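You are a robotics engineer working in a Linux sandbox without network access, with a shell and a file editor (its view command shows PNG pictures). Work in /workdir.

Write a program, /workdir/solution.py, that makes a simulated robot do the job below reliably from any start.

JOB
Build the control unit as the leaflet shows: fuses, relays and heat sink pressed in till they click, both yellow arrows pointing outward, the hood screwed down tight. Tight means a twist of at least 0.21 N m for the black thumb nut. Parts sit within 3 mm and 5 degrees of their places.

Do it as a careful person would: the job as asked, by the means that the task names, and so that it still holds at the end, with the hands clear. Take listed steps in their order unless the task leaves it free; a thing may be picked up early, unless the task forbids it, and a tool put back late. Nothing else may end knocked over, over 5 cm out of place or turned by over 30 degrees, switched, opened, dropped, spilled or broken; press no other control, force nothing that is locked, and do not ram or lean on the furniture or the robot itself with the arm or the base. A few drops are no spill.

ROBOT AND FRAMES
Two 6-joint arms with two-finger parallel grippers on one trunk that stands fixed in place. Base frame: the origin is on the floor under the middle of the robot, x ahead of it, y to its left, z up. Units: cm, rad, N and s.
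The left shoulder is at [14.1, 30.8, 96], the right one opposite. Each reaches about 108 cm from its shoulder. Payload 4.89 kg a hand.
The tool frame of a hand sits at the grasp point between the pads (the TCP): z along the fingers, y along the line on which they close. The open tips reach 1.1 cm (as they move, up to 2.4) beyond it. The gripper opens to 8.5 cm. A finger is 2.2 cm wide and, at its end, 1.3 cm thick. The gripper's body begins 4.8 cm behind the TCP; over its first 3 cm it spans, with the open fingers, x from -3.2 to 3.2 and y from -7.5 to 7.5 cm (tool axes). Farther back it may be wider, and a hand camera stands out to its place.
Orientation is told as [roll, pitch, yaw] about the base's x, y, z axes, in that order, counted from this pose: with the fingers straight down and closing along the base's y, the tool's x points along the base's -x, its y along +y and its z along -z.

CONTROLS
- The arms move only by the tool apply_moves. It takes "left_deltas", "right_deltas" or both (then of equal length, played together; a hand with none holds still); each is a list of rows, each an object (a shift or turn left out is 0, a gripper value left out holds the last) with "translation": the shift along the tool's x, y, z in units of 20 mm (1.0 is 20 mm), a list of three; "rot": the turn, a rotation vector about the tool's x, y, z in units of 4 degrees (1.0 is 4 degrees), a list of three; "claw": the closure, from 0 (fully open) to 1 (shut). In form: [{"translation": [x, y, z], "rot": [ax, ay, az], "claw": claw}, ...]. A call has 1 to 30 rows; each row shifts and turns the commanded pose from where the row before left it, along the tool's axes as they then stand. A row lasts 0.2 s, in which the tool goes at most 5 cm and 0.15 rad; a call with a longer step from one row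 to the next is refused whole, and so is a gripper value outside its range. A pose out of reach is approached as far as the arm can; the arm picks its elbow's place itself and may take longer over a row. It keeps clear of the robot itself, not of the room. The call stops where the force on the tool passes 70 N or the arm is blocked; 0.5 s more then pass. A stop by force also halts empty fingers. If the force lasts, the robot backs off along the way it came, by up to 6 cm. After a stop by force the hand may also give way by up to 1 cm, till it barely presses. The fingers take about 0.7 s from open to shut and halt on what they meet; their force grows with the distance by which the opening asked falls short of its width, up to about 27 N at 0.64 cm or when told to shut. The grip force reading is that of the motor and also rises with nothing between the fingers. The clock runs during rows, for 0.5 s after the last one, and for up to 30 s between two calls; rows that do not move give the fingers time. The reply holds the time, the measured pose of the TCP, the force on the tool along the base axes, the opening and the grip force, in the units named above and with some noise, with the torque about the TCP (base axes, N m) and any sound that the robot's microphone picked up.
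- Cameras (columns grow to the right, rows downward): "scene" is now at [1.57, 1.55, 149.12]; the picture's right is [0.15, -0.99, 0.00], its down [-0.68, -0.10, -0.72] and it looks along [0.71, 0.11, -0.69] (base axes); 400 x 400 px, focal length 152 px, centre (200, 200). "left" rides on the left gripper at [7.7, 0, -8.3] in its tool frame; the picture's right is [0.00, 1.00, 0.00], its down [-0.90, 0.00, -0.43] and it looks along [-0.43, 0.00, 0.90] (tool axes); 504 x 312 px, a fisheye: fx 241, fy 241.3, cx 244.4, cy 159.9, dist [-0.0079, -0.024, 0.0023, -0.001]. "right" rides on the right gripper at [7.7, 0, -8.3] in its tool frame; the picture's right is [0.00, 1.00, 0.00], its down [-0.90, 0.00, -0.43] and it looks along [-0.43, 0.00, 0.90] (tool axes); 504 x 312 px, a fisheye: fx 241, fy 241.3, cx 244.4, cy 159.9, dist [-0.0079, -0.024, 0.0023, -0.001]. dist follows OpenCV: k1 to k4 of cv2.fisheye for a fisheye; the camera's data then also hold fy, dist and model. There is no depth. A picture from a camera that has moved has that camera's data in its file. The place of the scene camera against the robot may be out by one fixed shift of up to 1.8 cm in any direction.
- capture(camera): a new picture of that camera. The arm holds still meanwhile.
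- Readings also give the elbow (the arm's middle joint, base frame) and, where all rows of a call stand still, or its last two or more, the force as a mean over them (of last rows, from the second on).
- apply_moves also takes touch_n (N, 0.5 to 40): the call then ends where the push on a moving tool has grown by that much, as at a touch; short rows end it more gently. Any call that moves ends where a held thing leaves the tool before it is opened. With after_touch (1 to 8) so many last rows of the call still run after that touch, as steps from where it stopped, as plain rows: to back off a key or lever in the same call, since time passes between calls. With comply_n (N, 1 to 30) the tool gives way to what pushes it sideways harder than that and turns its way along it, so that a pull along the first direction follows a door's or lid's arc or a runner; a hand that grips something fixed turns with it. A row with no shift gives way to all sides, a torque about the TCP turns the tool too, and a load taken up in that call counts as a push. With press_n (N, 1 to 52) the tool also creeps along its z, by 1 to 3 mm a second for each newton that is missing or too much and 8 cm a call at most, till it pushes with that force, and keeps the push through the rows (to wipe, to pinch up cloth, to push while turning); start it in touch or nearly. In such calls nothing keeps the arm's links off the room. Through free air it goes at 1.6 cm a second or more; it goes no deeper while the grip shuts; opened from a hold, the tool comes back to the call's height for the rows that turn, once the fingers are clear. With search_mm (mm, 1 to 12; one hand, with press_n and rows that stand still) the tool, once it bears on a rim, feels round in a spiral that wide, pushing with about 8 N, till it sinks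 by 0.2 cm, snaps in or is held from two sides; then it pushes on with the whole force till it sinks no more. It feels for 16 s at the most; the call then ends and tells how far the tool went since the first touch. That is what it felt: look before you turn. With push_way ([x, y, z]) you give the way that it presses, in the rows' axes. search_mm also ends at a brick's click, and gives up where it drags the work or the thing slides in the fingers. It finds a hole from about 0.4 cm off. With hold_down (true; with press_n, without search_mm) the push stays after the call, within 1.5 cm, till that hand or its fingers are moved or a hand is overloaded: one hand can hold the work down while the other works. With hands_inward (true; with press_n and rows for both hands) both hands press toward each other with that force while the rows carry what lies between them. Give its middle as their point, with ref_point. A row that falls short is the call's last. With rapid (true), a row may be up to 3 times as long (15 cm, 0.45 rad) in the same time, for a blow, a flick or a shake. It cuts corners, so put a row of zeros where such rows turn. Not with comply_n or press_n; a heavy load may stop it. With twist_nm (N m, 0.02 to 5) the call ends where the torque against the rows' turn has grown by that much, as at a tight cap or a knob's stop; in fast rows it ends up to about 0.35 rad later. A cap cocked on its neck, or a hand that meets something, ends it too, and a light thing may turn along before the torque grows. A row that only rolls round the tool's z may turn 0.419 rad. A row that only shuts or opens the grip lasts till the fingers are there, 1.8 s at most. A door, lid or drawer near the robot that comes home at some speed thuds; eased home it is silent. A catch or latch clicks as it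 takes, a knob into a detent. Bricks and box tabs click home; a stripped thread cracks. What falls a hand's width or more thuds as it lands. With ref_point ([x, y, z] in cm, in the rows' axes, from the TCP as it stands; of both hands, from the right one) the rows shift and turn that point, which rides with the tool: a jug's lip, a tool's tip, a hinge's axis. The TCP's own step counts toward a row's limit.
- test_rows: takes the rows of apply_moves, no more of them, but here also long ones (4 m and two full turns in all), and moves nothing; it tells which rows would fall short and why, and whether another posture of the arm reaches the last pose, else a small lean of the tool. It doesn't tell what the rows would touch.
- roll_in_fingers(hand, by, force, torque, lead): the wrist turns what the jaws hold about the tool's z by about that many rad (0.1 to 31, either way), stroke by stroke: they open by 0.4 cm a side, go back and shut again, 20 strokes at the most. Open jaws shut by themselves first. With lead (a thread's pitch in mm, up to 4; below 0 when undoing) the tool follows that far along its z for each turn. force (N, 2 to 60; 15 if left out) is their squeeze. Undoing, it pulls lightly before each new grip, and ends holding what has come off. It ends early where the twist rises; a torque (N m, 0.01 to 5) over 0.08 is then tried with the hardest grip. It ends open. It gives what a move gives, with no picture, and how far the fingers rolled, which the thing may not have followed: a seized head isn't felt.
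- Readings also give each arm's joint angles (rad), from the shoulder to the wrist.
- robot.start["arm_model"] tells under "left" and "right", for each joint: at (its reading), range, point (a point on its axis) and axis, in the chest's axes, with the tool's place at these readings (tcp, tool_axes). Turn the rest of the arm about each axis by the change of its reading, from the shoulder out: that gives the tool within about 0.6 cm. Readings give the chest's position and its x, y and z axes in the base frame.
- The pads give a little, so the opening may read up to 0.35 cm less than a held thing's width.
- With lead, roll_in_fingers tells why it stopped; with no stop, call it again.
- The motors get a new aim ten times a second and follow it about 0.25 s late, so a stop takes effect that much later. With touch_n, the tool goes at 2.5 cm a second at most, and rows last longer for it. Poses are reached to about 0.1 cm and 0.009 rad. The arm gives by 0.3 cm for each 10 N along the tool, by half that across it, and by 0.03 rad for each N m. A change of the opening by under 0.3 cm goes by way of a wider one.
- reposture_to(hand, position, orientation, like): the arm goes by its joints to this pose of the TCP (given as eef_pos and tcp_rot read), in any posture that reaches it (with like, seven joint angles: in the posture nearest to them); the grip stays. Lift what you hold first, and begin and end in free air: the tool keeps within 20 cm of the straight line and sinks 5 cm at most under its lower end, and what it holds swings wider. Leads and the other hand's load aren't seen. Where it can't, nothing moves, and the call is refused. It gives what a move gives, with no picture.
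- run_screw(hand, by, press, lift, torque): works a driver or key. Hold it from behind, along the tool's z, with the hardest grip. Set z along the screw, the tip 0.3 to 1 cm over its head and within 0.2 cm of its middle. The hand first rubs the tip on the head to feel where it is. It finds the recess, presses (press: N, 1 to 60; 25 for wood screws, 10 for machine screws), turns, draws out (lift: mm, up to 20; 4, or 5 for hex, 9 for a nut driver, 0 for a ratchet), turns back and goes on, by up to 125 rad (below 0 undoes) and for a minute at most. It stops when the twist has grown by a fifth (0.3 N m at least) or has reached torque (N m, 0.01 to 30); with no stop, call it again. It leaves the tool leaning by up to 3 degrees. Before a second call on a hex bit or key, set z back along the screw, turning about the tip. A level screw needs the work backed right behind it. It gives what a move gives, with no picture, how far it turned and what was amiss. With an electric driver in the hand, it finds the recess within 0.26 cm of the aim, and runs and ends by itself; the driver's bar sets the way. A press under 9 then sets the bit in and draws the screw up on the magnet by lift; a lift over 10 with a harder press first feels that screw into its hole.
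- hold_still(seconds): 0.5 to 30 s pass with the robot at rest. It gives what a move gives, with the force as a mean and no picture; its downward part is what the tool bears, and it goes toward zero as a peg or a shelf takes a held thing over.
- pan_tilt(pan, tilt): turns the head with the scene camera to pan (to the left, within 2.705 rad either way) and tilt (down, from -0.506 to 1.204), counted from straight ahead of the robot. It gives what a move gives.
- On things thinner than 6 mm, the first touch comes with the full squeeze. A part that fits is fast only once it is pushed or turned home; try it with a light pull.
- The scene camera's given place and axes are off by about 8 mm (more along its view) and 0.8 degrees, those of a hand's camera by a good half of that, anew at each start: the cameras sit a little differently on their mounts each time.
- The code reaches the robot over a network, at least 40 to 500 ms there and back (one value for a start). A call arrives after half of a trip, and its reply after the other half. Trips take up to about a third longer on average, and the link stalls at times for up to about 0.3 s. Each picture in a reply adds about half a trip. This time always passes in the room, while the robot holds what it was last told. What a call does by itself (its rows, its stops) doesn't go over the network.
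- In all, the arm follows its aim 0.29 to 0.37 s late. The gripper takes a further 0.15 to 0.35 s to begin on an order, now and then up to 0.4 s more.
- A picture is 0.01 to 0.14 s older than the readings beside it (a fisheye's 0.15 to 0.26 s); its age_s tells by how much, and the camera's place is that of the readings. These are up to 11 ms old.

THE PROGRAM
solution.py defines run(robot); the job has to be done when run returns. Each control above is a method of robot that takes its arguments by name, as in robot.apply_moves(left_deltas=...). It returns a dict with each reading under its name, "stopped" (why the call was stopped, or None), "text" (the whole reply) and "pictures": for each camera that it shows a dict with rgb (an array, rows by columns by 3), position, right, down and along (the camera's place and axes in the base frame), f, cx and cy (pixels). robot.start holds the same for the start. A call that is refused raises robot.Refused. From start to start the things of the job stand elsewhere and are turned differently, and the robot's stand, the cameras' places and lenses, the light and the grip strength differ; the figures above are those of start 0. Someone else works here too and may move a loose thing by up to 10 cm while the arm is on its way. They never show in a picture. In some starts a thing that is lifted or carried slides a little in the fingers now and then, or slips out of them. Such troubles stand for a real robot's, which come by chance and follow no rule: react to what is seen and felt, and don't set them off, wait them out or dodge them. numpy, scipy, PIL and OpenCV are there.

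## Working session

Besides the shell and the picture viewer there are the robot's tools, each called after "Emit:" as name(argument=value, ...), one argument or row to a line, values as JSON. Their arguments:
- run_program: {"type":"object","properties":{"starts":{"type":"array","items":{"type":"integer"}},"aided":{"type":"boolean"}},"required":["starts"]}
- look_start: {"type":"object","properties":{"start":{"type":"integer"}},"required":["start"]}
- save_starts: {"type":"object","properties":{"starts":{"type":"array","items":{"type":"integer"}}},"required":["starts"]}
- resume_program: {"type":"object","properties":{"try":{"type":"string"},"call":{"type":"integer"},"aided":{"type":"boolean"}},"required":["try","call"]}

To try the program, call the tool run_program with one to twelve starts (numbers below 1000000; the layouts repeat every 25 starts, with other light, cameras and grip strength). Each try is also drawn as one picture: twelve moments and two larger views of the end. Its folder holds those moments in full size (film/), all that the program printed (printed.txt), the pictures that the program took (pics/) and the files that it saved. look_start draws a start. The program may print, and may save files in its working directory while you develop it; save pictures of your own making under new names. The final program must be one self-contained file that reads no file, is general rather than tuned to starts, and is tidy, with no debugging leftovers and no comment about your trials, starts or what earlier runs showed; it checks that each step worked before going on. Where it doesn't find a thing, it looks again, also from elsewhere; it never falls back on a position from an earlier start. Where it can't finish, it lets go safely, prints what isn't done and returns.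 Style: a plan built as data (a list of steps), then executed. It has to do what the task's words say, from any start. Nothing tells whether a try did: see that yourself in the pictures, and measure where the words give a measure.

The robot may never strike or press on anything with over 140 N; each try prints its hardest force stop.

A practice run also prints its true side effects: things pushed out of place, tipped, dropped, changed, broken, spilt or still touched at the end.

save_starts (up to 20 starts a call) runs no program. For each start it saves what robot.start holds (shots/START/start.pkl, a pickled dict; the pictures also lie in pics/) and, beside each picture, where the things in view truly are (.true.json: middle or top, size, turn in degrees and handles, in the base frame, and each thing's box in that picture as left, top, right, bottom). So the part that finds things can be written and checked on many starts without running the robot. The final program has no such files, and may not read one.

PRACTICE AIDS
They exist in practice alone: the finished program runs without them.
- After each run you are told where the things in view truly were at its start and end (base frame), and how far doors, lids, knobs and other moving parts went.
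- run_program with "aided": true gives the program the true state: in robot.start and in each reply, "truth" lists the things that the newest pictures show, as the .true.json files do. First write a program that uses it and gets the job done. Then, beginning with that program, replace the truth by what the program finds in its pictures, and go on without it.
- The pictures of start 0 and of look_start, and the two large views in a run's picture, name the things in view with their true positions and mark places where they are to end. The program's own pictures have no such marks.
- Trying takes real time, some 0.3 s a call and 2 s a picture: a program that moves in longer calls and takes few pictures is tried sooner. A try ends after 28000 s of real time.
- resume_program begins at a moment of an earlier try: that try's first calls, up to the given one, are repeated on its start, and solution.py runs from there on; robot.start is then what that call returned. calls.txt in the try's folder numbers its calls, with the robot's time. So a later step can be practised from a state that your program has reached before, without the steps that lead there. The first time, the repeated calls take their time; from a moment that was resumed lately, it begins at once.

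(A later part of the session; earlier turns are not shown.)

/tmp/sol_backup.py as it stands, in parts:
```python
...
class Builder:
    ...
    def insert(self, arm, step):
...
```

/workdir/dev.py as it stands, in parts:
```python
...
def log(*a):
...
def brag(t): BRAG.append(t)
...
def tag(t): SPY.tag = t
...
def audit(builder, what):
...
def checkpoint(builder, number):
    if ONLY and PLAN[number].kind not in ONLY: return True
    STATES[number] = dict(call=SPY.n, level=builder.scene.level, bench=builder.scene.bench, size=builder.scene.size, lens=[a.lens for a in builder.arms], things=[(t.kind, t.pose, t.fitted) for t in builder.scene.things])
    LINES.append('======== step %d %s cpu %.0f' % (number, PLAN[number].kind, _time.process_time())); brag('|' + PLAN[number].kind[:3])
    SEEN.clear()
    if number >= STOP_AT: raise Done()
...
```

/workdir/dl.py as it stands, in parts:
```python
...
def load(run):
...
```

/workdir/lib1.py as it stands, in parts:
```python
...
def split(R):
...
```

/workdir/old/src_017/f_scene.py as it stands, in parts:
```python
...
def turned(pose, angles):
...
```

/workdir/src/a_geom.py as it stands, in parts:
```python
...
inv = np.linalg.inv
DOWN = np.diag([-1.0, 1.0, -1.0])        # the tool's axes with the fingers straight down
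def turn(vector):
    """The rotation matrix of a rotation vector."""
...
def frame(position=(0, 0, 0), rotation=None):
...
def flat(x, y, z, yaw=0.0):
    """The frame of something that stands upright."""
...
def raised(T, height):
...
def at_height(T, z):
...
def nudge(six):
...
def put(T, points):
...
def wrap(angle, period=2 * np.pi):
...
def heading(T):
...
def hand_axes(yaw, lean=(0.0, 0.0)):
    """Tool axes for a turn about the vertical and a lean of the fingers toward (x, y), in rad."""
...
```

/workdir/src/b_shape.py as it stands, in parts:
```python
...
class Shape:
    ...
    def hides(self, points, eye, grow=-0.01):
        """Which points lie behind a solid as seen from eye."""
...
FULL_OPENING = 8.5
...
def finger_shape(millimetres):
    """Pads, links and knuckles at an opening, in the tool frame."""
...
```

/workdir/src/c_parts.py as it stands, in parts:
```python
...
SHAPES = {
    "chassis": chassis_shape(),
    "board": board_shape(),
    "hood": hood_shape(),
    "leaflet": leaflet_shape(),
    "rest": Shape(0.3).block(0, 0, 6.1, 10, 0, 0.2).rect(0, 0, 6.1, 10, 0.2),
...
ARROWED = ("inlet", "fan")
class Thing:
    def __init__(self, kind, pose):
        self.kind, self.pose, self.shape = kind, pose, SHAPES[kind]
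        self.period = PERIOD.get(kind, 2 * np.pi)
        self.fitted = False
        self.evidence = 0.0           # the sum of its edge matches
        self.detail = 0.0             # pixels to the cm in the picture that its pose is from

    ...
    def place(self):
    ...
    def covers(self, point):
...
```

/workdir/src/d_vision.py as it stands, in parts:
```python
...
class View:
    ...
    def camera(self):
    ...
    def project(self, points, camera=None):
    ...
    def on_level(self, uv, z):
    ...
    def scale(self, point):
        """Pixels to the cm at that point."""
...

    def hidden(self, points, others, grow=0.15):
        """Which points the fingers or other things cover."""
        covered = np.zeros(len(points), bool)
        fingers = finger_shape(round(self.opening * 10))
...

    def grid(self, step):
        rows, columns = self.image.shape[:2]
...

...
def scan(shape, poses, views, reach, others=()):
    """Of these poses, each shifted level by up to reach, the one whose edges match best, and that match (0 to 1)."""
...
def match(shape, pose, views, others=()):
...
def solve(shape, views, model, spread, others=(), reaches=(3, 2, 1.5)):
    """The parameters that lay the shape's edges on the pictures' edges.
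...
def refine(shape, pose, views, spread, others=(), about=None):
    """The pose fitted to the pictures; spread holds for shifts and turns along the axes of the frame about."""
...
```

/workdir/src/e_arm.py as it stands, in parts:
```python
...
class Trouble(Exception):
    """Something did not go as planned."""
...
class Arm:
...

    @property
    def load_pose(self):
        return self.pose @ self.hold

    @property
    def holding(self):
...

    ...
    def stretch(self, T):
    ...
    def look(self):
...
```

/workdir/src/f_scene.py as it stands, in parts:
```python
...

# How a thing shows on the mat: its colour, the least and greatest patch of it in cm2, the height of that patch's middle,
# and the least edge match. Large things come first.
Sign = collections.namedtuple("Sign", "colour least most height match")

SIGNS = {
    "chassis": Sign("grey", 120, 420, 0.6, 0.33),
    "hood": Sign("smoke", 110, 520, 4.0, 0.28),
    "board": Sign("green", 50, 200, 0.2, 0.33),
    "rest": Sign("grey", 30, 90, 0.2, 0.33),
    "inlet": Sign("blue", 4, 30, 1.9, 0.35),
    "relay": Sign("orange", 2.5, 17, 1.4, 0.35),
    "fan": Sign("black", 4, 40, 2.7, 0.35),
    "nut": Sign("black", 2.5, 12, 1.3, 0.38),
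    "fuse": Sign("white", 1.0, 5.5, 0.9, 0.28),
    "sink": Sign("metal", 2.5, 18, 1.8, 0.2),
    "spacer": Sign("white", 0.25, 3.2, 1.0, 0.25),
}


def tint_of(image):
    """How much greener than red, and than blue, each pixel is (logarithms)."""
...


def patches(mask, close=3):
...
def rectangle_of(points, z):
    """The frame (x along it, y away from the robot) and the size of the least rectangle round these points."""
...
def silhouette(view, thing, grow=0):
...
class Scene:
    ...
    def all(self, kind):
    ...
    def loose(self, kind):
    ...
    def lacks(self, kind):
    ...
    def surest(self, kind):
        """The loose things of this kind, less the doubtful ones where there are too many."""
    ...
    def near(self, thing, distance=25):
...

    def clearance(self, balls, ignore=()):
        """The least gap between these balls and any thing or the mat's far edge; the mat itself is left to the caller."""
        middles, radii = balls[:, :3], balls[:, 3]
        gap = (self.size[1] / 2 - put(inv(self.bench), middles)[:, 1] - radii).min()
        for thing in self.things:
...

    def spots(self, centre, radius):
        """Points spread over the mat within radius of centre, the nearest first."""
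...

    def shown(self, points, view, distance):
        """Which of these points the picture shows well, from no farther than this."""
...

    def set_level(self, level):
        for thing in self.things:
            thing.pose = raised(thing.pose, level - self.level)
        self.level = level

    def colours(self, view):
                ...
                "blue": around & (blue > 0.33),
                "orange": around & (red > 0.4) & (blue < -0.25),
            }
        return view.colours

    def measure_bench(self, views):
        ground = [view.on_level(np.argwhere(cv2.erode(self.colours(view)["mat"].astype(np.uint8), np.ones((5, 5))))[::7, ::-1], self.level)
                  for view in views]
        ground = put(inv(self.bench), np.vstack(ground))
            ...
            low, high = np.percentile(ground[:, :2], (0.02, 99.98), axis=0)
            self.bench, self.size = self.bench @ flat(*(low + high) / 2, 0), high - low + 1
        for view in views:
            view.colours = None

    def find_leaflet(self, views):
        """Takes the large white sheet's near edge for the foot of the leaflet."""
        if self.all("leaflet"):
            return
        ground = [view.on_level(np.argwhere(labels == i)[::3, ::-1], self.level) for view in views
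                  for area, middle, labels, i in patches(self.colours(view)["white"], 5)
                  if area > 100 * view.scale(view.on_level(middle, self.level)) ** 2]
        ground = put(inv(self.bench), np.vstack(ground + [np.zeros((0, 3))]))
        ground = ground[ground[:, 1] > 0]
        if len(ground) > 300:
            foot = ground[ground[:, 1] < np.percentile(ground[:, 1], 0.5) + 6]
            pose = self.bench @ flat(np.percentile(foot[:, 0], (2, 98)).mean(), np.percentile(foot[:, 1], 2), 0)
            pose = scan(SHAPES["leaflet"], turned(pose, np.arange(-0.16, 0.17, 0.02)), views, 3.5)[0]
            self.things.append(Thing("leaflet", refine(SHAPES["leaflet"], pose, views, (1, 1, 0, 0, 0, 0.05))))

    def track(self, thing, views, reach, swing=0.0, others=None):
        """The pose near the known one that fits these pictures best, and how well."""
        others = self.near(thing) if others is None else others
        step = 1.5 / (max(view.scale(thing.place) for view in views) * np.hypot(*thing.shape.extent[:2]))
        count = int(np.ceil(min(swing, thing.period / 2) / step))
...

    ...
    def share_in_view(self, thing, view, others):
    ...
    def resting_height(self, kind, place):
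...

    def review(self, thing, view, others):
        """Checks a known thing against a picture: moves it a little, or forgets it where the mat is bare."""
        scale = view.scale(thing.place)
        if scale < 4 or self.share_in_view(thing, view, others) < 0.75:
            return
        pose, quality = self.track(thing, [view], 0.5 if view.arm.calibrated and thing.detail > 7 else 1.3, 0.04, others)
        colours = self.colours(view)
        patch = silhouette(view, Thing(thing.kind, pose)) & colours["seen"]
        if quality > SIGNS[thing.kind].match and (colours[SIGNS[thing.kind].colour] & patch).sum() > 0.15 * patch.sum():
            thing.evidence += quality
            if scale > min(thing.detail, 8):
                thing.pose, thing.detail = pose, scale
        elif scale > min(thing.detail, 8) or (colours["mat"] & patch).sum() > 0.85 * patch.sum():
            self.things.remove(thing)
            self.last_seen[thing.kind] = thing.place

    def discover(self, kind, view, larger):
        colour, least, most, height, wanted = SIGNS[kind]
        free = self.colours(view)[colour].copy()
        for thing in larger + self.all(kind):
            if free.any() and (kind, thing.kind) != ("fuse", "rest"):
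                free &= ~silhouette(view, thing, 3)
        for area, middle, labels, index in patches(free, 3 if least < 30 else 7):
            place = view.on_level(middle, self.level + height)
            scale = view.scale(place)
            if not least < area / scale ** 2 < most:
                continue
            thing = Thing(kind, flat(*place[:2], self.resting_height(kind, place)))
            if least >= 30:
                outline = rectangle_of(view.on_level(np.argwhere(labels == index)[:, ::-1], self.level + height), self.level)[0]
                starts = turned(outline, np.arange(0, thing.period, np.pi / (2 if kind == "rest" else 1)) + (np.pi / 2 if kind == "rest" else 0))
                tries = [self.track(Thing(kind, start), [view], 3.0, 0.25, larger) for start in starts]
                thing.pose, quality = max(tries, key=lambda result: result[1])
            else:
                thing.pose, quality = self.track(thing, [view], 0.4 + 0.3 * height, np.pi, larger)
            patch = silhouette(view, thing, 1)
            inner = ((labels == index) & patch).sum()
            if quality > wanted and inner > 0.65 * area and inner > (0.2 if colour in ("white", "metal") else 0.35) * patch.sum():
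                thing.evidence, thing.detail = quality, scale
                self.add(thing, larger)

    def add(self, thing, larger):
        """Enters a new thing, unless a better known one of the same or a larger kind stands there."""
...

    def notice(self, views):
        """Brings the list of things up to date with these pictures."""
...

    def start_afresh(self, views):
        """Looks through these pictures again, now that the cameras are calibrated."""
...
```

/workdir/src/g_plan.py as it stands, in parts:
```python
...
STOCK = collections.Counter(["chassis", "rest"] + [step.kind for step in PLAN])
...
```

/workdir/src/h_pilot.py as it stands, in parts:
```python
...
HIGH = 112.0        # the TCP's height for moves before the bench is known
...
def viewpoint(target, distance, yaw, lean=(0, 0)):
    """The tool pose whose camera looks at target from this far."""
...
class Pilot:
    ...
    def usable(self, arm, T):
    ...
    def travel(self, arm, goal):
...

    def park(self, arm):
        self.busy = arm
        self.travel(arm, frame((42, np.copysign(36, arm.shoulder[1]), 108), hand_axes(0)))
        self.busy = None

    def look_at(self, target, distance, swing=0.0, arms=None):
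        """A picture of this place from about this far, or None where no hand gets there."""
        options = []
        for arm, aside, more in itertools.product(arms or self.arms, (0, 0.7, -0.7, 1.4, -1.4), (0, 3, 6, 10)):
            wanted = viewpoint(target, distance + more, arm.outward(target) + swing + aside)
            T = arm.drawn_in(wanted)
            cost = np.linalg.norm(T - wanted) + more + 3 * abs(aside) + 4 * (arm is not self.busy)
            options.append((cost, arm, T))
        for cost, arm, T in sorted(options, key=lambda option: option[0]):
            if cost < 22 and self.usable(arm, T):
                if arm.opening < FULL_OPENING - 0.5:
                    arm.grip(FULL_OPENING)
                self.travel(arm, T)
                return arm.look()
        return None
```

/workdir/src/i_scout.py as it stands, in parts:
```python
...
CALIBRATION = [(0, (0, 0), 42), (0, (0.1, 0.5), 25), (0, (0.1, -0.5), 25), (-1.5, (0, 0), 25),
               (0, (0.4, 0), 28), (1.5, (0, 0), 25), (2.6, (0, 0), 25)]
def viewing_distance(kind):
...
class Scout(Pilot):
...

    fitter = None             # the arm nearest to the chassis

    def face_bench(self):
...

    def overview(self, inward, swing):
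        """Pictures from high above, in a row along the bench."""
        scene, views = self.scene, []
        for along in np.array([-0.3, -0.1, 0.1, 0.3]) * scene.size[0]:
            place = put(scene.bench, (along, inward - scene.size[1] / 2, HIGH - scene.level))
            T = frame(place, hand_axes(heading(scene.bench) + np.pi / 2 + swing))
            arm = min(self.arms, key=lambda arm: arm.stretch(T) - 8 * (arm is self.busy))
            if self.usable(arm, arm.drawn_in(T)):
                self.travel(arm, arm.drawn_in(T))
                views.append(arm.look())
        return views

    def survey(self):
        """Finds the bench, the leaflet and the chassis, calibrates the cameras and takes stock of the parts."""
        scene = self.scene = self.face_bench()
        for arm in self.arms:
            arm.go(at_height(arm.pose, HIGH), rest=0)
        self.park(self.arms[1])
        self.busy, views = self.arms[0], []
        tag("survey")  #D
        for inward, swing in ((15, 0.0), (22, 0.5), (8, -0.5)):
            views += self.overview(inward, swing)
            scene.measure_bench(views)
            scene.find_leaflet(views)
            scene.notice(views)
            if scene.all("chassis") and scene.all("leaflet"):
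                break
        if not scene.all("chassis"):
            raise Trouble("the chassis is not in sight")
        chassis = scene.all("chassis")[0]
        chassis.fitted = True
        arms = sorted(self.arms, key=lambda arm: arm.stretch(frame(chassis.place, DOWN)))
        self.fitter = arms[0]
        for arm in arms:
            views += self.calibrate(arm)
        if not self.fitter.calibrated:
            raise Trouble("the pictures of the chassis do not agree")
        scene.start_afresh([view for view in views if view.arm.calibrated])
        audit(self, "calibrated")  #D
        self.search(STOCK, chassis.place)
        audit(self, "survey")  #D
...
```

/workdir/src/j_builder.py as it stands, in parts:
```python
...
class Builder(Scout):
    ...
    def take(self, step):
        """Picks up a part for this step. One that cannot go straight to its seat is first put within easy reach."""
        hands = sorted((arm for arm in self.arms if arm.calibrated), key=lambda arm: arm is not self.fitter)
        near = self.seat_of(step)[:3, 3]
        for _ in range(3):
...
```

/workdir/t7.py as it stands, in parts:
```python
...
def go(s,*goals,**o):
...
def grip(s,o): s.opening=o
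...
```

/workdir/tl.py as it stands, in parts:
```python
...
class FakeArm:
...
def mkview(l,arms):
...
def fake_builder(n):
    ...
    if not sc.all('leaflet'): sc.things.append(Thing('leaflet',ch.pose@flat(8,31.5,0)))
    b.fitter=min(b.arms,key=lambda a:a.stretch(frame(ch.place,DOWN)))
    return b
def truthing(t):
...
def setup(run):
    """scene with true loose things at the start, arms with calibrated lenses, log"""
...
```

```bash
cd /workdir && cat > ds.py <<'E'
"""per-picture detector statistics: python ds.py OUT RUN..."""
from tl import *
def truths(d):
    S=[]
    for l in d['log']:
        if l['tag'].split()[0] not in ('survey','calibrate','search'): break
        for u in map(truthing,l['truth'] or []):
            if u and not any(o.kind==u.kind and np.linalg.norm(o.place-u.place)<0.5 for o in S): S.append(u)
    return S
if __name__=='__main__':
  R=[]
  for run in sys.argv[2:]:
    d,st,arms,sc=setup(run); T=truths(d)
    for u in T: u.pose=raised(u.pose,sc.level-74)
    big=[u for u in T if u.kind in('chassis','hood','board','rest')]+[Thing(k,p) for k,p,f in st['things'] if k=='leaflet']
    for l in d['log']:
        if l['tag'].split()[0] not in ('survey','calibrate','search'): break
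        if not arms[l['hand']].calibrated: continue
        v=mkview(l,arms); sc.things=list(big); larger=list(big); t0=time.time()
        for kind in list(SIGNS)[4:]:
            sc.discover(kind,v,larger); larger+=sc.loose(kind)
        found=sc.things[len(big):]; used=set()
        for t in found:
            c=[u for u in T if u.kind==t.kind and np.linalg.norm(u.place[:2]-t.place[:2])<2.2]
            if c: used.add(c[0]); R.append((run,l['n'],t.kind,'hit',v.scale(t.place),t.evidence,np.linalg.norm(c[0].place[:2]-t.place[:2]),abs(wrap(heading(c[0].pose)-heading(t.pose),min(np.pi,t.period or 1e-9))),v.project(t.place)))
            else: R.append((run,l['n'],t.kind,'false',v.scale(t.place),t.evidence,0,0,v.project(t.place)))
        for u in T:
            if u.kind in list(SIGNS)[4:] and u not in used and sc.share_in_view(u,v,[o for o in T if o is not u])>0.9:
                R.append((run,l['n'],u.kind,'miss',v.scale(u.place),sc.track(u,[v],0.2,0,big)[1],0,0,v.project(u.place)))
  pickle.dump(R,open(sys.argv[1],'wb'))
E
cat > dr.py <<'E'
import pickle,sys,numpy as np
np.set_printoptions(precision=2,suppress=True,linewidth=200)
R=sum([pickle.load(open(f,'rb')) for f in sys.argv[1:]],[])
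for k in ('inlet','relay','fan','nut','fuse','sink','spacer'):
    for lo,hi in ((4,6),(6,8),(8,10),(10,30)):
        g={w:np.array([r[4:8] for r in R if r[2]==k and r[3]==w and lo<=r[4]<hi]).reshape(-1,4) for w in('hit','miss','false')}
        h=g['hit']; bad=(h[:,2]>0.5)|(h[:,3]>0.15)
        P=lambda a,p: np.percentile(a,p) if len(a) else ''
        print('%-6s %2d hit %3d (bad %2d) q'%(k,lo,len(h),bad.sum()),P(h[~bad,1],(5,50)),'badq',P(h[bad,1],(50,100)),'| miss %3d q'%len(g['miss']),P(g['miss'][:,1],(10,50)),'| false %2d q'%len(g['false']),P(g['false'][:,1],(50,100)))
E
(time python ds.py /tmp/d1.pkl 018_start131 018_start134 ) 2>&1 | grep real & (python ds.py /tmp/d2.pkl 018_start132 017_start11{2,3,4,5,6,7,8,9} 017_start12{0,1,2}); wait; python dr.py /tmp/d1.pkl /tmp/d2.pkl
```

```text
real	8m5.868s
Still running in the background as job /tmp/bash_jobs.1000/929548226fe8 (pid 27705).
```

```bash
cat /tmp/bash_jobs.1000/929548226fe8/stdout; cd /workdir; cat > /tmp/pf.py <<'E'
import sys; sys.path.insert(0,'/workdir')
from ds import *
import cProfile,pstats
d,st,arms,sc=setup('018_start131'); sc.things=[Thing(k,p) for k,p,f in st['things']]
for t in sc.things: t.detail=8; t.fitted=t.kind=='chassis'
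def f():
    for l in d['log'][18:30]: sc.notice([mkview(l,arms)])
cProfile.run('f()','/tmp/p'); pstats.Stats('/tmp/p').sort_stats('cumtime').print_stats(24)
E
python /tmp/pf.py | cut -c1-150 | tail -30
```

```text
real	8m5.868s
inlet   4 hit  46 (bad  1) q [0.45 0.52] badq [0.44 0.44] | miss   3 q [0.45 0.45] | false  0 q 
inlet   6 hit  34 (bad  0) q [0.52 0.59] badq  | miss   3 q [0.56 0.6 ] | false  0 q 
inlet   8 hit  54 (bad  0) q [0.61 0.65] badq  | miss   0 q  | false  0 q 
inlet  10 hit  11 (bad  0) q [0.65 0.66] badq  | miss   0 q  | false  0 q 
relay   4 hit 114 (bad  0) q [0.4  0.49] badq  | miss   2 q [0.51 0.55] | false  0 q 
relay   6 hit  53 (bad  0) q [0.46 0.57] badq  | miss   6 q [0.56 0.58] | false  0 q 
relay   8 hit 102 (bad  0) q [0.48 0.59] badq  | miss   0 q  | false  0 q 
relay  10 hit  11 (bad  0) q [0.57 0.64] badq  | miss   0 q  | false  0 q 
fan     4 hit  48 (bad  3) q [0.45 0.51] badq [0.46 0.52] | miss   6 q [0.38 0.47] | false  8 q [0.48 0.55]
fan     6 hit  46 (bad  2) q [0.5  0.56] badq [0.52 0.52] | miss   3 q [0.54 0.55] | false  2 q [0.37 0.38]
fan     8 hit  50 (bad  0) q [0.56 0.66] badq  | miss   2 q [0.61 0.68] | false  3 q [0.37 0.4 ]
fan    10 hit  12 (bad  0) q [0.48 0.64] badq  | miss   0 q  | false  0 q 
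nut     4 hit 109 (bad  0) q [0.44 0.54] badq  | miss   6 q [0.34 0.39] | false  1 q [0.42 0.42]
nut     6 hit  81 (bad  0) q [0.48 0.6 ] badq  | miss   1 q [0.53 0.53] | false  0 q 
nut     8 hit  56 (bad  0) q [0.57 0.65] badq  | miss   1 q [0.67 0.67] | false  0 q 
nut    10 hit   9 (bad  0) q [0.57 0.65] badq  | miss   0 q  | false  0 q 
fuse    4 hit  57 (bad  5) q [0.28 0.31] badq [0.29 0.34] | miss  63 q [0.18 0.26] | false  5 q [0.3  0.33]
fuse    6 hit  84 (bad 13) q [0.29 0.35] badq [0.37 0.41] | miss  23 q [0.2  0.25] | false  7 q [0.3  0.33]
fuse    8 hit  88 (bad  2) q [0.31 0.37] badq [0.38 0.39] | miss   0 q  | false  0 q 
fuse   10 hit  51 (bad  0) q [0.34 0.39] badq  | miss   0 q  | false  1 q [0.28 0.28]
sink    4 hit  42 (bad 31) q [0.25 0.28] badq [0.24 0.41] | miss  19 q [0.03 0.11] | false 18 q [0.3  0.44]
sink    6 hit  16 (bad  3) q [0.22 0.26] badq [0.25 0.25] | miss   6 q [0.08 0.16] | false 20 q [0.23 0.31]
sink    8 hit  43 (bad  0) q [0.36 0.51] badq  | miss   0 q  | false 23 q [0.26 0.32]
sink   10 hit  13 (bad  2) q [0.57 0.58] badq [0.39 0.5 ] | miss   0 q  | false  9 q [0.39 0.41]
spacer  4 hit 107 (bad  1) q [0.26 0.35] badq [0.26 0.26] | miss 144 q [0.12 0.19] | false  0 q 
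spacer  6 hit 116 (bad  0) q [0.27 0.35] badq  | miss  58 q [0.21 0.25] | false  3 q [0.26 0.27]
spacer  8 hit 188 (bad  0) q [0.36 0.45] badq  | miss  11 q [0.35 0.43] | false  0 q 
spacer 10 hit  62 (bad  0) q [0.46 0.56] badq  | miss   1 q [0.61 0.61] | false 10 q [0.38 0.46]
   Ordered by: cumulative time
   List reduced from 261 to 24 due to restriction <24>

   ncalls  tottime  percall  cumtime  percall filename:lineno(function)
        1    0.000    0.000   26.919   26.919 {built-in method builtins.exec}
        1    0.000    0.000   26.919   26.919 <string>:1(<module>)
        1    0.001    0.001   26.919   26.919 /tmp/pf.py:6(f)
       12    0.003    0.000   26.886    2.241 /workdir/src/f_scene.py:291(notice)
      128    0.010    0.000   23.554    0.184 /workdir/src/f_scene.py:214(track)
       84    0.039    0.000   22.017    0.262 /workdir/src/f_scene.py:256(discover)
      256    1.512    0.006   20.177    0.079 /workdir/src/d_vision.py:111(scan)
     3032    0.541    0.000   15.930    0.005 /workdir/src/d_vision.py:97(visible_edges)
     3250    0.455    0.000   13.498    0.004 /workdir/src/d_vision.py:58(hidden)
    36383    6.753    0.000   10.978    0.000 /workdir/src/b_shape.py:101(hides)
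      217    0.009    0.000    4.865    0.022 /workdir/src/f_scene.py:240(review)
      128    0.005    0.000    3.259    0.025 /workdir/src/d_vision.py:167(refine)
      128    0.244    0.002    3.239    0.025 /workdir/src/d_vision.py:139(solve)
    13604    0.705    0.000    2.433    0.000 /workdir/src/d_vision.py:34(project)
    72766    2.201    0.000    2.392    0.000 /workdir/src/b_shape.py:98(_heights)
     3809    0.034    0.000    2.307    0.001 /workdir/src/d_vision.py:10(sample)
     3809    1.948    0.001    1.948    0.001 {remap}
   125707    1.674    0.000    1.674    0.000 {method 'reduce' of 'numpy.ufunc' objects}
   101036    1.564    0.000    1.625    0.000 /workdir/src/a_geom.py:51(put)
      159    0.225    0.001    1.465    0.009 /workdir/src/f_scene.py:150(colours)
     4064    0.195    0.000    1.075    0.000 /workdir/src/b_shape.py:85(edges)
     1032    0.055    0.000    1.024    0.001 /workdir/src/f_scene.py:67(silhouette)
    15038    0.264    0.000    0.922    0.000 /workdir/src/d_vision.py:31(_stretch)
```

```bash
cd /workdir && cat > ed.py <<'E'
def sub(f,a,b):
    f='/workdir/'+f; s=open(f).read(); assert s.count(a)==1,(f,s.count(a),a); open(f,'w').write(s.replace(a,b))
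def between(f,a,b,new):
    f='/workdir/'+f; s=open(f).read(); i=s.index(a); j=s.index(b,i) if b else len(s); open(f,'w').write(s[:i]+new+s[j:])
E
python - <<'E'
import sys; sys.path.insert(0,'/workdir')
from ed import *
between('src/d_vision.py','    def hidden(','    def grid(','''    def hidden(self, points, others=(), grow=0.15):
        """Which points the fingers, made thicker by grow, or other things cover."""
        eye, back = self.camera[:3, 3], inv(self.tool)
        covered = finger_shape(round(self.opening * 10)).hides(put(back, points), put(back, eye), grow)
        rays = (points - eye) / np.linalg.norm(points - eye, axis=1, keepdims=True)
        for thing in others:
            way = thing.place - eye
            passing = ~covered & (way @ way - (rays @ way) ** 2 < thing.shape.extent @ thing.shape.extent)
            if passing.any():
                back = inv(thing.pose)
                covered[passing] = thing.shape.hides(put(back, points[passing]), put(back, eye), -0.02)
        return covered

''')
between('src/f_scene.py','# How a thing shows on the mat','def tint_of','''# How a thing shows on the mat: its colour, the least and greatest patch of it in cm2, the height of that patch's middle,
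# the pixels to the cm that it takes to tell it, and the least edge match. Large things come first.
Sign = collections.namedtuple("Sign", "colour least most height scale match")

SIGNS = {
    "chassis": Sign("grey", 120, 420, 0.6, 3.5, 0.33),
    "hood": Sign("smoke", 110, 520, 4.0, 3.5, 0.28),
    "board": Sign("green", 50, 200, 0.2, 3.5, 0.33),
    "rest": Sign("grey", 30, 90, 0.2, 3.5, 0.33),
    "inlet": Sign("blue", 4, 30, 1.9, 4.0, 0.38),
    "relay": Sign("orange", 2.5, 17, 1.4, 4.0, 0.38),
    "fan": Sign("black", 4, 40, 2.7, 4.5, 0.42),
    "nut": Sign("black", 2.5, 12, 1.3, 4.0, 0.42),
    "fuse": Sign("white", 1.0, 5.5, 0.9, 7.5, 0.29),
    "sink": Sign("metal", 2.5, 18, 1.8, 8.0, 0.42),
    "spacer": Sign("white", 0.25, 3.2, 1.0, 6.0, 0.28),
}


''')
sub('src/f_scene.py','''                "orange": around & (red > 0.4) & (blue < -0.25),''','''                "orange": around & (red > 0.4) & (blue < -0.25),
                "warm": (red > 0.12) & (blue < -0.2),''')
between('src/f_scene.py','    def find_leaflet','    def track','''    def find_leaflet(self, views):
        """Takes the near edge of the large white sheet with print on it for the foot of the leaflet."""
        ground = [np.zeros((0, 3))]
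        for view in views:
            printed = cv2.morphologyEx(view.image.mean(2), cv2.MORPH_BLACKHAT, np.ones((7, 7))) > 20
            sheet = self.colours(view)["white"] & (cv2.blur(printed.astype(np.float32), (21, 21)) > 0.02)
            for thing in self.things:
                sheet &= ~silhouette(view, thing, 10)
            ground += [view.on_level(np.argwhere(labels == i)[::3, ::-1], self.level) for area, middle, labels, i in patches(sheet, 5)
                       if area > 100 * view.scale(view.on_level(middle, self.level)) ** 2]
        ground = put(inv(self.bench), np.vstack(ground))
        ground = ground[ground[:, 1] > 0]
        if len(ground) > 300:
            foot = ground[ground[:, 1] < np.percentile(ground[:, 1], 0.5) + 6]
            pose = self.bench @ flat(np.percentile(foot[:, 0], (2, 98)).mean(), np.percentile(foot[:, 1], 2), 0)
            pose = scan(SHAPES["leaflet"], turned(pose, np.arange(-0.16, 0.17, 0.02)), views, 3.5)[0]
            self.things.append(Thing("leaflet", refine(SHAPES["leaflet"], pose, views, (1, 1, 0, 0, 0, 0.05))))

''')
between('src/f_scene.py','    def review(','    def add(','''    def review(self, thing, view, others):
        """Checks a known thing against a picture: measures it anew, or forgets it where it is gone."""
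        scale, sign = view.scale(thing.place), SIGNS[thing.kind]
        if scale < sign.scale or self.share_in_view(thing, view, others) < 0.75:
            return
        pose, quality = self.track(thing, [view], *((0.5, 0.04) if thing.detail > 7 else (1.3, 0.1)), others)
        colours, telling = self.colours(view), scale > min(thing.detail, 8)
        patch = silhouette(view, Thing(thing.kind, pose)) & colours["seen"]
        bare = (colours["mat"] & patch).sum() > 0.85 * patch.sum() > 0
        if quality > (1 if bare else 0.85) * sign.match:
            thing.evidence = max(thing.evidence, quality)
            if telling:
                thing.pose, thing.detail = pose, scale
        elif telling or bare:
            self.things.remove(thing)
            self.last_seen[thing.kind] = thing.place

    def discover(self, kind, view, larger):
        """Tries each patch of the kind's colour that no known thing explains."""
        sign, colours = SIGNS[kind], self.colours(view)
        free, large = colours[sign.colour].copy(), sign.least >= 30
        for thing in larger + self.all(kind):
            if free.any() and (kind, thing.kind) != ("fuse", "rest"):
                free &= ~silhouette(view, thing, 3)
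        for area, middle, labels, index in patches(free, 7 if large else 3):
            place = view.on_level(middle, self.level + sign.height)
            scale = view.scale(place)
            if scale < sign.scale or not sign.least < area / scale ** 2 < sign.most:
                continue
            thing = Thing(kind, flat(*place[:2], self.resting_height(kind, place)))
            if large:
                outline = rectangle_of(view.on_level(np.argwhere(labels == index)[:, ::-1], place[2]), self.level)[0]
                starts = turned(outline, np.arange(0, thing.period, np.pi) + (np.pi / 2 if kind == "rest" else 0))
                tries = [self.track(Thing(kind, start), [view], 3.0, 0.25, larger) for start in starts]
            else:
                tries = [self.track(thing, [view], 0.4 + 0.3 * sign.height, np.pi, larger)]
            thing.pose, thing.evidence = max(tries, key=lambda result: result[1])
            patch, thing.detail = silhouette(view, thing, 1), scale
            inner = ((labels == index) & patch).sum()
            filled = inner > 0.65 * area and inner > (0.2 if sign.colour in ("white", "metal") else 0.35) * patch.sum()
            if thing.evidence > sign.match and filled and (kind not in ARROWED or (colours["warm"] & patch).any()):
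                self.add(thing, larger)

''')
between('src/f_scene.py','    def notice(','    def start_afresh','''    def notice(self, views, kinds=SIGNS):
        """Brings the list of things up to date with these pictures."""
        larger = [thing for thing in self.things if thing.fitted or thing.kind not in SIGNS]
        for kind in kinds:
            for view in views:
                for thing in self.loose(kind):
                    self.review(thing, view, larger)
                if kind not in LARGE or not self.all(kind):
                    self.discover(kind, view, larger)
            larger += self.loose(kind)

''')
sub('src/f_scene.py','free, large = colours[sign.colour].copy(), sign.least >= 30','free, large = colours[sign.colour].copy(), kind in LARGE')
sub('src/f_scene.py','''def tint_of''','''def tint_of''')
sub('src/f_scene.py','''    "spacer": Sign("white", 0.25, 3.2, 1.0, 6.0, 0.28),
}
''','''    "spacer": Sign("white", 0.25, 3.2, 1.0, 6.0, 0.28),
}
LARGE = ("chassis", "hood", "board", "rest")
''')
sub('src/c_parts.py',"# the sum of its edge matches","# its best edge match")
E
cat > /tmp/lf.py <<'E'
import sys; sys.path.insert(0,'/workdir')
from ds import *
for run in sys.argv[1:]:
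    d,st,arms,sc=setup(run); t0=time.time()
    lf=[u for l in d['log'] for u in map(truthing,l['truth'] or []) if u and u.kind=='leaflet']
    A={s:FakeArm() for s in arms}; V=[mkview(l,A) for l in d['log'] if l['tag']=='survey']
    sc.level=74; sc.notice(V,LARGE); sc.find_leaflet(V)
    old=[p for k,p,f in st['things'] if k=='leaflet']; f=lambda p: (put(inv(lf[0].pose),p[:3,3])[:2].round(1),round(np.degrees(wrap(heading(p)-heading(lf[0].pose))))) if lf else p[:2,3].round(1)
    print(run,[f(t.pose) for t in sc.all('leaflet')],'old',[f(p) for p in old],[t.kind for t in sc.things],'%.0fs'%(time.time()-t0),flush=True)
E
python /tmp/lf.py 017_start1{12,13,14,15,16,17,18,19,20,21,22,23} 018_start13{1,2} > /tmp/o1 & python /tmp/lf.py 014_start1{00,01,02,03,04,05,06,07,08,09,10,11} 018_start134 > /tmp/o2; wait; cat /tmp/o1 /tmp/o2 | sed 's/array//g; s/np.float64//g'
```

```text
017_start112 [(([ 0.1, -0.9]), 0)] old [(([ 0. , -0.9]), 0)] ['chassis', 'hood', 'board', 'rest', 'leaflet'] 6s
017_start113 [(([ 0.2, -1.2]), 0)] old [(([ 0.2, -1.2]), 0)] ['chassis', 'hood', 'board', 'rest', 'leaflet'] 7s
017_start114 [(([ 0.3, -0.2]), 1)] old [(([ 0.3, -0.2]), 1)] ['chassis', 'hood', 'board', 'rest', 'leaflet'] 5s
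017_start115 [(([-0.3,  0.3]), 0)] old [(([-0.3,  0.3]), 0)] ['chassis', 'hood', 'board', 'rest', 'leaflet'] 6s
017_start116 [(([ 0.6, -0.4]), 0)] old [(([ 0.6, -0.4]), 0)] ['chassis', 'hood', 'board', 'rest', 'leaflet'] 5s
017_start117 [(([-0.3,  0.1]), 1)] old [(([-0.3,  0.1]), 1)] ['chassis', 'hood', 'board', 'rest', 'leaflet'] 5s
017_start118 [(([0.8, 0.3]), 0)] old [(([0.8, 0.3]), 0)] ['chassis', 'hood', 'board', 'rest', 'leaflet'] 6s
017_start119 [(([ 0.8, -0. ]), 0)] old [(([ 0.8, -0. ]), 0)] ['chassis', 'hood', 'board', 'rest', 'leaflet'] 6s
017_start120 [(([-0.1, -0.5]), -1)] old [(([-0.1, -0.5]), -1)] ['chassis', 'hood', 'board', 'rest', 'leaflet'] 6s
017_start121 [(([0.6, 1.3]), 0)] old [(([0.6, 1.3]), 0)] ['chassis', 'hood', 'board', 'rest', 'leaflet'] 6s
017_start122 [(([-0.3,  0.1]), 0)] old [(([-0.3,  0.1]), 0)] ['chassis', 'hood', 'board', 'rest', 'leaflet'] 6s
017_start123 [(([ 61.7, -16.3]), -13)] old [(([  5.3, -17.8]), -10)] ['chassis', 'hood', 'board', 'leaflet'] 9s
018_start131 [(([-0.4,  0.7]), 0)] old [(([-0.4,  0.7]), 0)] ['chassis', 'hood', 'board', 'rest', 'leaflet'] 4s
018_start132 [(([-0.4, -0.2]), 0)] old [(([-0.4, -0.2]), 0)] ['chassis', 'hood', 'board', 'rest', 'leaflet'] 4s
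014_start100 [(([ 0.8, -0. ]), 0)] old [(([ 0.8, -0. ]), 0)] ['chassis', 'hood', 'board', 'rest', 'leaflet'] 7s
014_start101 [(([0. , 0.2]), 1)] old [(([0. , 0.2]), 1)] ['chassis', 'hood', 'board', 'rest', 'leaflet'] 8s
014_start102 [(([0.2, 0.2]), 0)] old [(([0.2, 0.2]), 0)] ['chassis', 'hood', 'board', 'rest', 'leaflet'] 7s
014_start103 [([104.4,  36. ])] old [([104.4,  36. ])] ['chassis', 'hood', 'board', 'rest', 'leaflet'] 5s
014_start104 [(([-0.1,  0.3]), 0)] old [(([-0.1,  0.4]), 0)] ['chassis', 'hood', 'board', 'rest', 'leaflet'] 7s
014_start105 [([107.1,  13. ])] old [([107.1,  13. ])] ['chassis', 'hood', 'board', 'rest', 'leaflet'] 6s
014_start106 [([104.2,  13.9])] old [([104.2,  13.9])] ['chassis', 'hood', 'board', 'rest', 'leaflet'] 6s
014_start107 [(([-0.2, -0.6]), 0)] old [(([-0.2, -0.6]), 0)] ['chassis', 'hood', 'board', 'rest', 'leaflet'] 6s
014_start108 [(([ 0.5, -0.2]), 0)] old [(([ 0.5, -0.2]), 0)] ['chassis', 'hood', 'board', 'rest', 'leaflet'] 7s
014_start109 [([103.1,  -9.1])] old [([103.1,  -9.1])] ['chassis', 'hood', 'board', 'rest', 'leaflet'] 5s
014_start110 [(([-0.3,  0.2]), 0)] old [(([-0.2,  0.2]), 0)] ['chassis', 'hood', 'board', 'rest', 'leaflet'] 6s
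014_start111 [(([0.8, 0.7]), 0)] old [(([0.8, 0.7]), 0)] ['chassis', 'hood', 'board', 'rest', 'leaflet'] 6s
018_start134 [(([ 0.8, -0.2]), 0)] old [(([ 0.8, -0.2]), 0)] ['chassis', 'hood', 'board', 'rest', 'leaflet'] 9s
```

```bash
cd /workdir && python - <<'E'
import sys; sys.path.insert(0,'/workdir')
from ed import *
between('src/f_scene.py','    def find_leaflet','    def track','''    def find_leaflet(self, views):
        """Seeks the leaflet's outline all along the back of the bench."""
        shape, (length, depth) = SHAPES["leaflet"], self.size / 2
        places = itertools.product(np.arange(24 - length, length - 20, 7), depth - np.array([15, 22, 29]))
        poses = [self.bench @ flat(x, y, 0, angle) for x, y in places for angle in np.arange(-0.15, 0.16, 0.025)]
        pose = refine(shape, scan(shape, poses, views, 3.5)[0], views, (1, 1, 0, 0, 0, 0.05))
        print(round(match(shape, pose, views),2),put(inv(self.bench),pose[:3,3]).round(1),self.size.round(1),end=' ')
        if match(shape, pose, views) > 0.2:
            self.things.append(Thing("leaflet", pose))

''')
E
sed -i 's/sc.level=74; sc.notice(V,LARGE); /sc.level=74; /' /tmp/lf.py
python /tmp/lf.py 017_start1{12,13,14,15,16,17,18,19,20,21,22,23} 018_start13{1,2} > /tmp/o1 & python /tmp/lf.py 014_start1{00,01,02,03,04,05,06,07,08,09,10,11} 018_start134 > /tmp/o2; wait; cat /tmp/o1 /tmp/o2 | sed 's/array//g; s/np.float64//g'
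```

```text
0.59 [-3.7 16.4  0. ] [118.8  59.9] 017_start112 [(([ 0. , -0.9]), 0)] old [(([ 0. , -0.9]), 0)] ['leaflet'] 7s
0.57 [-2.1 14.8  0. ] [116.8  60.2] 017_start113 [(([ 0.2, -1.2]), 0)] old [(([ 0.2, -1.2]), 0)] ['leaflet'] 7s
0.66 [-2.7 15.8  0. ] [118.9  59.2] 017_start114 [(([ 0.3, -0.2]), 1)] old [(([ 0.3, -0.2]), 1)] ['leaflet'] 7s
0.67 [-11.6  15.6   0. ] [118.5  59.8] 017_start115 [(([-0.3,  0.3]), 0)] old [(([-0.3,  0.3]), 0)] ['leaflet'] 6s
0.74 [-3.3 15.3  0. ] [118.   59.3] 017_start116 [(([ 0.6, -0.4]), 0)] old [(([ 0.6, -0.4]), 0)] ['leaflet'] 6s
0.65 [10.7 11.   0. ] [118.9  62. ] 017_start117 [(([-0.3,  0.1]), 1)] old [(([-0.3,  0.1]), 1)] ['leaflet'] 6s
0.65 [ 4.2 15.9  0. ] [118.9  57.9] 017_start118 [(([0.8, 0.3]), 0)] old [(([0.8, 0.3]), 0)] ['leaflet'] 6s
0.63 [-6.5 16.4  0. ] [117.7  60.6] 017_start119 [(([ 0.8, -0. ]), 0)] old [(([ 0.8, -0. ]), 0)] ['leaflet'] 7s
0.66 [-5.3 13.3  0. ] [119.6  60.5] 017_start120 [(([-0.1, -0.5]), -1)] old [(([-0.1, -0.5]), -1)] ['leaflet'] 8s
0.66 [-6.1 16.7  0. ] [119.9  59.1] 017_start121 [(([0.6, 1.3]), 0)] old [(([0.6, 1.3]), 0)] ['leaflet'] 7s
0.69 [-11.3  14.9   0. ] [118.5  59.7] 017_start122 [(([-0.3,  0.1]), 0)] old [(([-0.3,  0.1]), 0)] ['leaflet'] 8s
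0.55 [-4.5 15.1  0. ] [117.   59.3] 017_start123 [(([-0.,  0.]), 0)] old [(([  5.3, -17.8]), -10)] ['leaflet'] 8s
0.61 [ 6.3 13.6  0. ] [119.3  62.6] 018_start131 [(([-0.4,  0.7]), 0)] old [(([-0.4,  0.7]), 0)] ['leaflet'] 8s
0.61 [ 3.9 16.5  0. ] [119.1  58.1] 018_start132 [(([-0.4, -0.2]), 0)] old [(([-0.4, -0.2]), 0)] ['leaflet'] 8s
0.68 [ 9.1 14.2  0. ] [117.8  60.7] 014_start100 [(([ 0.8, -0. ]), 0)] old [(([ 0.8, -0. ]), 0)] ['leaflet'] 7s
0.75 [-4.2 16.7  0. ] [118.7  60.4] 014_start101 [(([0. , 0.2]), 1)] old [(([0. , 0.2]), 1)] ['leaflet'] 7s
0.76 [-2.  15.5  0. ] [118.1  59.3] 014_start102 [(([0.2, 0.2]), 0)] old [(([0.2, 0.2]), 0)] ['leaflet'] 6s
0.63 [-9.9 15.2  0. ] [119.1  59.6] 014_start103 [([104.4,  36. ])] old [([104.4,  36. ])] ['leaflet'] 7s
0.71 [-6.7 16.8  0. ] [118.9  61.1] 014_start104 [(([-0.1,  0.4]), 0)] old [(([-0.1,  0.4]), 0)] ['leaflet'] 7s
0.61 [ 7.9 16.2  0. ] [118.3  61.2] 014_start105 [([107.1,  13. ])] old [([107.1,  13. ])] ['leaflet'] 7s
0.65 [ 6.2 14.   0. ] [119.2  60.3] 014_start106 [([104.2,  13.9])] old [([104.2,  13.9])] ['leaflet'] 6s
0.51 [ 3.6 15.   0. ] [118.7  59.8] 014_start107 [(([-0.2, -0.5]), 0)] old [(([-0.2, -0.6]), 0)] ['leaflet'] 7s
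0.72 [-11.4  11.2   0. ] [118.6  61.1] 014_start108 [(([ 0.6, -0.2]), 0)] old [(([ 0.5, -0.2]), 0)] ['leaflet'] 7s
0.59 [ 1.5 16.6  0. ] [116.8  57.6] 014_start109 [([103.1,  -9.1])] old [([103.1,  -9.1])] ['leaflet'] 7s
0.68 [ 5.  17.7  0. ] [118.1  57.7] 014_start110 [(([-0.2,  0.2]), 0)] old [(([-0.2,  0.2]), 0)] ['leaflet'] 7s
0.63 [-1.5 16.7  0. ] [119.   59.3] 014_start111 [(([0.8, 0.7]), 0)] old [(([0.8, 0.7]), 0)] ['leaflet'] 8s
0.62 [ 1.4 15.9  0. ] [119.  60.] 018_start134 [(([ 0.8, -0.2]), 0)] old [(([ 0.8, -0.2]), 0)] ['leaflet'] 7s
```

```bash
cd /workdir && python - <<'E'
import sys; sys.path.insert(0,'/workdir')
from ed import *
sub('src/f_scene.py','''        print(round(match(shape, pose, views),2),put(inv(self.bench),pose[:3,3]).round(1),self.size.round(1),end=' ')
        if match(shape, pose, views) > 0.2:''','''        if match(shape, pose, views) > 0.35:''')
sub('src/f_scene.py','np.array([15, 22, 29])','np.array([16, 23, 30])')
sub('src/f_scene.py','''            self.bench, self.size = self.bench @ flat''','''            high[1] = self.size[1] / 2
            self.bench, self.size = self.bench @ flat''')
sub('src/f_scene.py','''    def measure_bench(self, views):
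''','''    def measure_bench(self, views):
        """Sets the mat's near edge and its ends by the hand cameras' pictures."""
''')
sub('src/f_scene.py','high - low + 1\n','high - low + (1, 0)\n')
sub('src/f_scene.py','''        gap = (self.size[1] / 2 - put(inv(self.bench), middles)[:, 1] - radii).min()''','''        gap = (self.before_wall(middles) - radii).min()''')
sub('src/f_scene.py','''    def clearance(self''','''    def before_wall(self, points):
        """How far these points lie short of the back of the bench."""
        return self.size[1] / 2 - 4 - put(inv(self.bench), points)[..., 1]

    def clearance(self''')
sub('src/f_scene.py',"any thing or the mat's far edge;","any thing or the wall;")
between('src/f_scene.py','    def spots(','    def shown(','''    def spots(self):
        """Points spread over the free parts of the mat."""
        lines = [np.linspace(2 - half, half - 2, int(half / 2)) for half in self.size / 2]
        points = put(self.bench, [(x, y, self.level + 1 - self.bench[2, 3]) for x, y in itertools.product(*lines)])
        return np.array([point for point in points if not any(thing.covers(point) for thing in self.things)])

''')
between('src/f_scene.py','    def start_afresh',None,'')
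s=open('src/f_scene.py').read().rstrip('\n')+'\n'; open('src/f_scene.py','w').write(s)
sub('src/f_scene.py','''            thing.pose = raised(thing.pose, level - self.level)
''','''            thing.pose, thing.detail = raised(thing.pose, level - self.level), 0
''')
between('src/h_pilot.py','    def park(',None,'''    def park(self, arm):
        """Takes the hand aside, as far as the wall allows."""
        places = np.array([(40, 56, 108), (42, 36, 108)]) * (1, np.sign(arm.shoulder[1]), 1)
        self.busy = arm
        self.travel(arm, frame(places[int(self.scene.before_wall(places[0]) < 20)], hand_axes(0)))
        self.busy = None

    def view_from(self, arm, poses):
        """A picture from the first of these tool poses that the hand can take, or None."""
        for T in itertools.islice((T for T in map(arm.drawn_in, poses) if self.usable(arm, T)), 2):
            try:
                self.travel(arm, T)
                if arm.opening < FULL_OPENING - 0.5:
                    arm.grip(FULL_OPENING)
                return arm.look()
            except Trouble as trouble:  #D
                log("view", trouble); brag("NOVIEW(%s)" % str(trouble)[:30])  #D
            except Trouble:  #F
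                continue  #F
        return None

    def look_at(self, target, distance, swing=0.0, arms=None):
        """A picture of this place from about this far, or None where no hand gets there."""
        def poses(arm):
            return [viewpoint(target, distance + more, arm.outward(target) + swing + aside)
                    for more in (0, 3, 6, 10) for aside in (0, 0.7, -0.7, 1.4, -1.4)]

        def shortfall(arm):
            return max(arm.stretch(poses(arm)[0]) - arm.span, 0)

        hands = [arm for arm in arms or self.arms if arm.calibrated and shortfall(arm) < 14]
        views = (self.view_from(arm, poses(arm)) for arm in sorted(hands, key=lambda arm: shortfall(arm) - 4 * (arm is self.busy)))
        return next(filter(None, views), None)
''')
between('src/i_scout.py','    def overview(',None,'''    def overview(self, inward, swing):
        """Pictures from high above, in a row along the bench."""
        scene, views = self.scene, []
        for along in np.array([-0.3, -0.1, 0.1, 0.3]) * scene.size[0]:
            place = put(scene.bench, (along, inward - scene.size[1] / 2, HIGH - scene.bench[2, 3]))
            T = frame(place, hand_axes(heading(scene.bench) + np.pi / 2 + swing))
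            views.append(self.view_from(min(self.arms, key=lambda arm: arm.stretch(T) - 8 * (arm is self.busy)), [T]))
        return list(filter(None, views))

    def find_chassis(self):
        """Measures the bench and finds the large things on it."""
        scene = self.scene
        tag("survey")  #D
        for inward, swing in ((15, 0.0), (22, 0.5), (8, -0.5)):
            views = self.overview(inward, swing)
            if views:
                scene.measure_bench(views)
                if not scene.all("leaflet"):
                    scene.find_leaflet(views)
                scene.notice(views)
            if scene.all("chassis") and scene.all("leaflet"):
                break
        if not scene.all("chassis"):
            raise Trouble("the chassis is not in sight")
        return scene.all("chassis")[0]

    def survey(self):
        """Finds the bench and the chassis, calibrates the cameras and takes stock of the parts."""
        self.scene = self.face_bench()
        for arm in self.arms:
            arm.go(at_height(arm.pose, HIGH), rest=0)
        self.park(self.arms[1])
        self.busy = self.arms[0]
        chassis = self.find_chassis()
        chassis.fitted = True
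        self.arms.sort(key=lambda arm: arm.stretch(frame(chassis.place, DOWN)))
        if not any(self.calibrate(self.fitter, chassis) for _ in range(2)):
            raise Trouble("the pictures of the chassis do not agree")
        self.calibrate(self.arms[1], chassis)
        audit(self, "calibrated")  #D
        self.search(STOCK, chassis.place, 25)
        audit(self, "survey")  #D

    def calibrate(self, arm, chassis):
        """Finds how the camera sits on its mount, from pictures of the chassis taken all round it; tells whether they agree."""
        scene, outward, start = self.scene, arm.outward(chassis.place), chassis.pose
        tag("calibrate")  #D
        views = [self.view_from(arm, [viewpoint(chassis.place, distance + more, outward + swing, turn((0, 0, outward))[:2, :2] @ lean)
                                      for more in (0, 4, 8)]) for swing, lean, distance in CALIBRATION]
        views, others = list(filter(None, views)), scene.near(chassis, 30)
        if len(views) < 3:
            return False
        spread = [0.6] * 3 + [0.01] * 3 + ([1.5, 1.5, 0.5, 0.05] if arm is self.fitter else [0.3, 0.3, 0, 0.01])
        x = solve(chassis.shape, views, lambda x, view: (start @ flat(*x[6:]), view.given @ nudge(x[:6])),
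                  spread, others, (12, 10, 8, 6, 4, 3, 2, 1.5))
        arm.lens, pose = nudge(x[:6]), start @ flat(*x[6:])
        arm.calibrated = match(chassis.shape, pose, views, others) > 0.35
        log("calibration", arm.side, x, match(chassis.shape, pose, views, others), len(views))  #D
        if arm.calibrated:
            if arm is self.fitter:
                scene.set_level(pose[2, 3])
                chassis.pose = pose
            scene.notice(views)
        return arm.calibrated

    def search(self, kinds, centre, distance, swing=0.0, arms=None):
        """Looks closely at the mat, outward from centre, till all things of these kinds are known."""
        scene, target = self.scene, centre
        tag("search")  #D
        spots = scene.spots()
        while len(spots) and any(scene.lacks(kind) for kind in kinds):
            spot = spots[(np.linalg.norm(spots - centre, axis=1) + 0.7 * np.linalg.norm(spots - target, axis=1)).argmin()]
            apart = np.linalg.norm(spots - spot, axis=1)
            target = spots[apart < 11].mean(0)
            view = self.look_at(target, distance, swing, arms)
            spots = spots[apart > 6]
            if view:
                scene.notice([view])
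                spots = spots[~scene.shown(spots, view, distance + 4)]

    def find(self, kind, near):
        """A loose thing of this kind that a close look has just confirmed; of several, the one nearest to this place."""
        scene, distance = self.scene, viewing_distance(kind)
        searches = [(0.0, None), (1.3, self.arms[1:]), (-1.3, self.arms[:1])]
        for _ in range(8):
            if scene.lacks(kind) and searches:
                self.search([kind], scene.last_seen.get(kind, near), distance + 5, *searches.pop(0))
            if scene.loose(kind):
                thing = min(scene.surest(kind), key=lambda thing: np.linalg.norm(thing.place - near))
                tag("hover " + kind)  #D
                scene.notice(list(filter(None, [self.look_at(thing.place, distance)])))
                audit(self, "hover")  #D
                if thing in scene.things:
                    return thing
        raise Trouble("no %s is in sight" % kind)
''')
sub('src/i_scout.py','''    fitter = None             # the arm nearest to the chassis
''','''    @property
    def fitter(self):
        """The arm that is nearest to the chassis."""
        return self.arms[0]
''')
sub('src/j_builder.py','''        hands = sorted((arm for arm in self.arms if arm.calibrated), key=lambda arm: arm is not self.fitter)
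''','''        hands = [arm for arm in self.arms if arm.calibrated]
''')
sub('dev.py',"lens=[a.lens for a in builder.arms]","lens=[a.lens for a in sorted(builder.arms, key=lambda a: a.side)]")
sub('tl.py',"    b.fitter=min(b.arms,key=lambda a:a.stretch(frame(ch.place,DOWN)))\n","    b.arms.sort(key=lambda a:a.stretch(frame(ch.place,DOWN)))\n")
E
python build.py && timeout 200 python t7.py 2 9 13
```

```text
1709 lines
2 right 12s sp 28/8 sp 19/3 sp 16/8 sp 15/3 bo 29/8 fu 20/4 fu 22/4 si 21/4 re 23/3 in 28/8 fa 26/8 ho 26/8 nu 33/8 down-nut nu 23/8
9 right 12s sp 16/8 sp 9/3 sp 21/8 bo 32/8 fu 20/4 fu 23/4 si 25/4 re 22/3 re 34/8 in 30/8 down-fan fa 33/8 ho 24/8 nu 20/8 down-nut nu 19/8
13 left 11s sp 37/8 sp 21/3 bo 32/8 fu 29/4 fu 29/4 si 29/4 re 22/3 re 34/7 in 31/8 fa 40/8 ho 32/8 nu 14/8 nu 29/9
```

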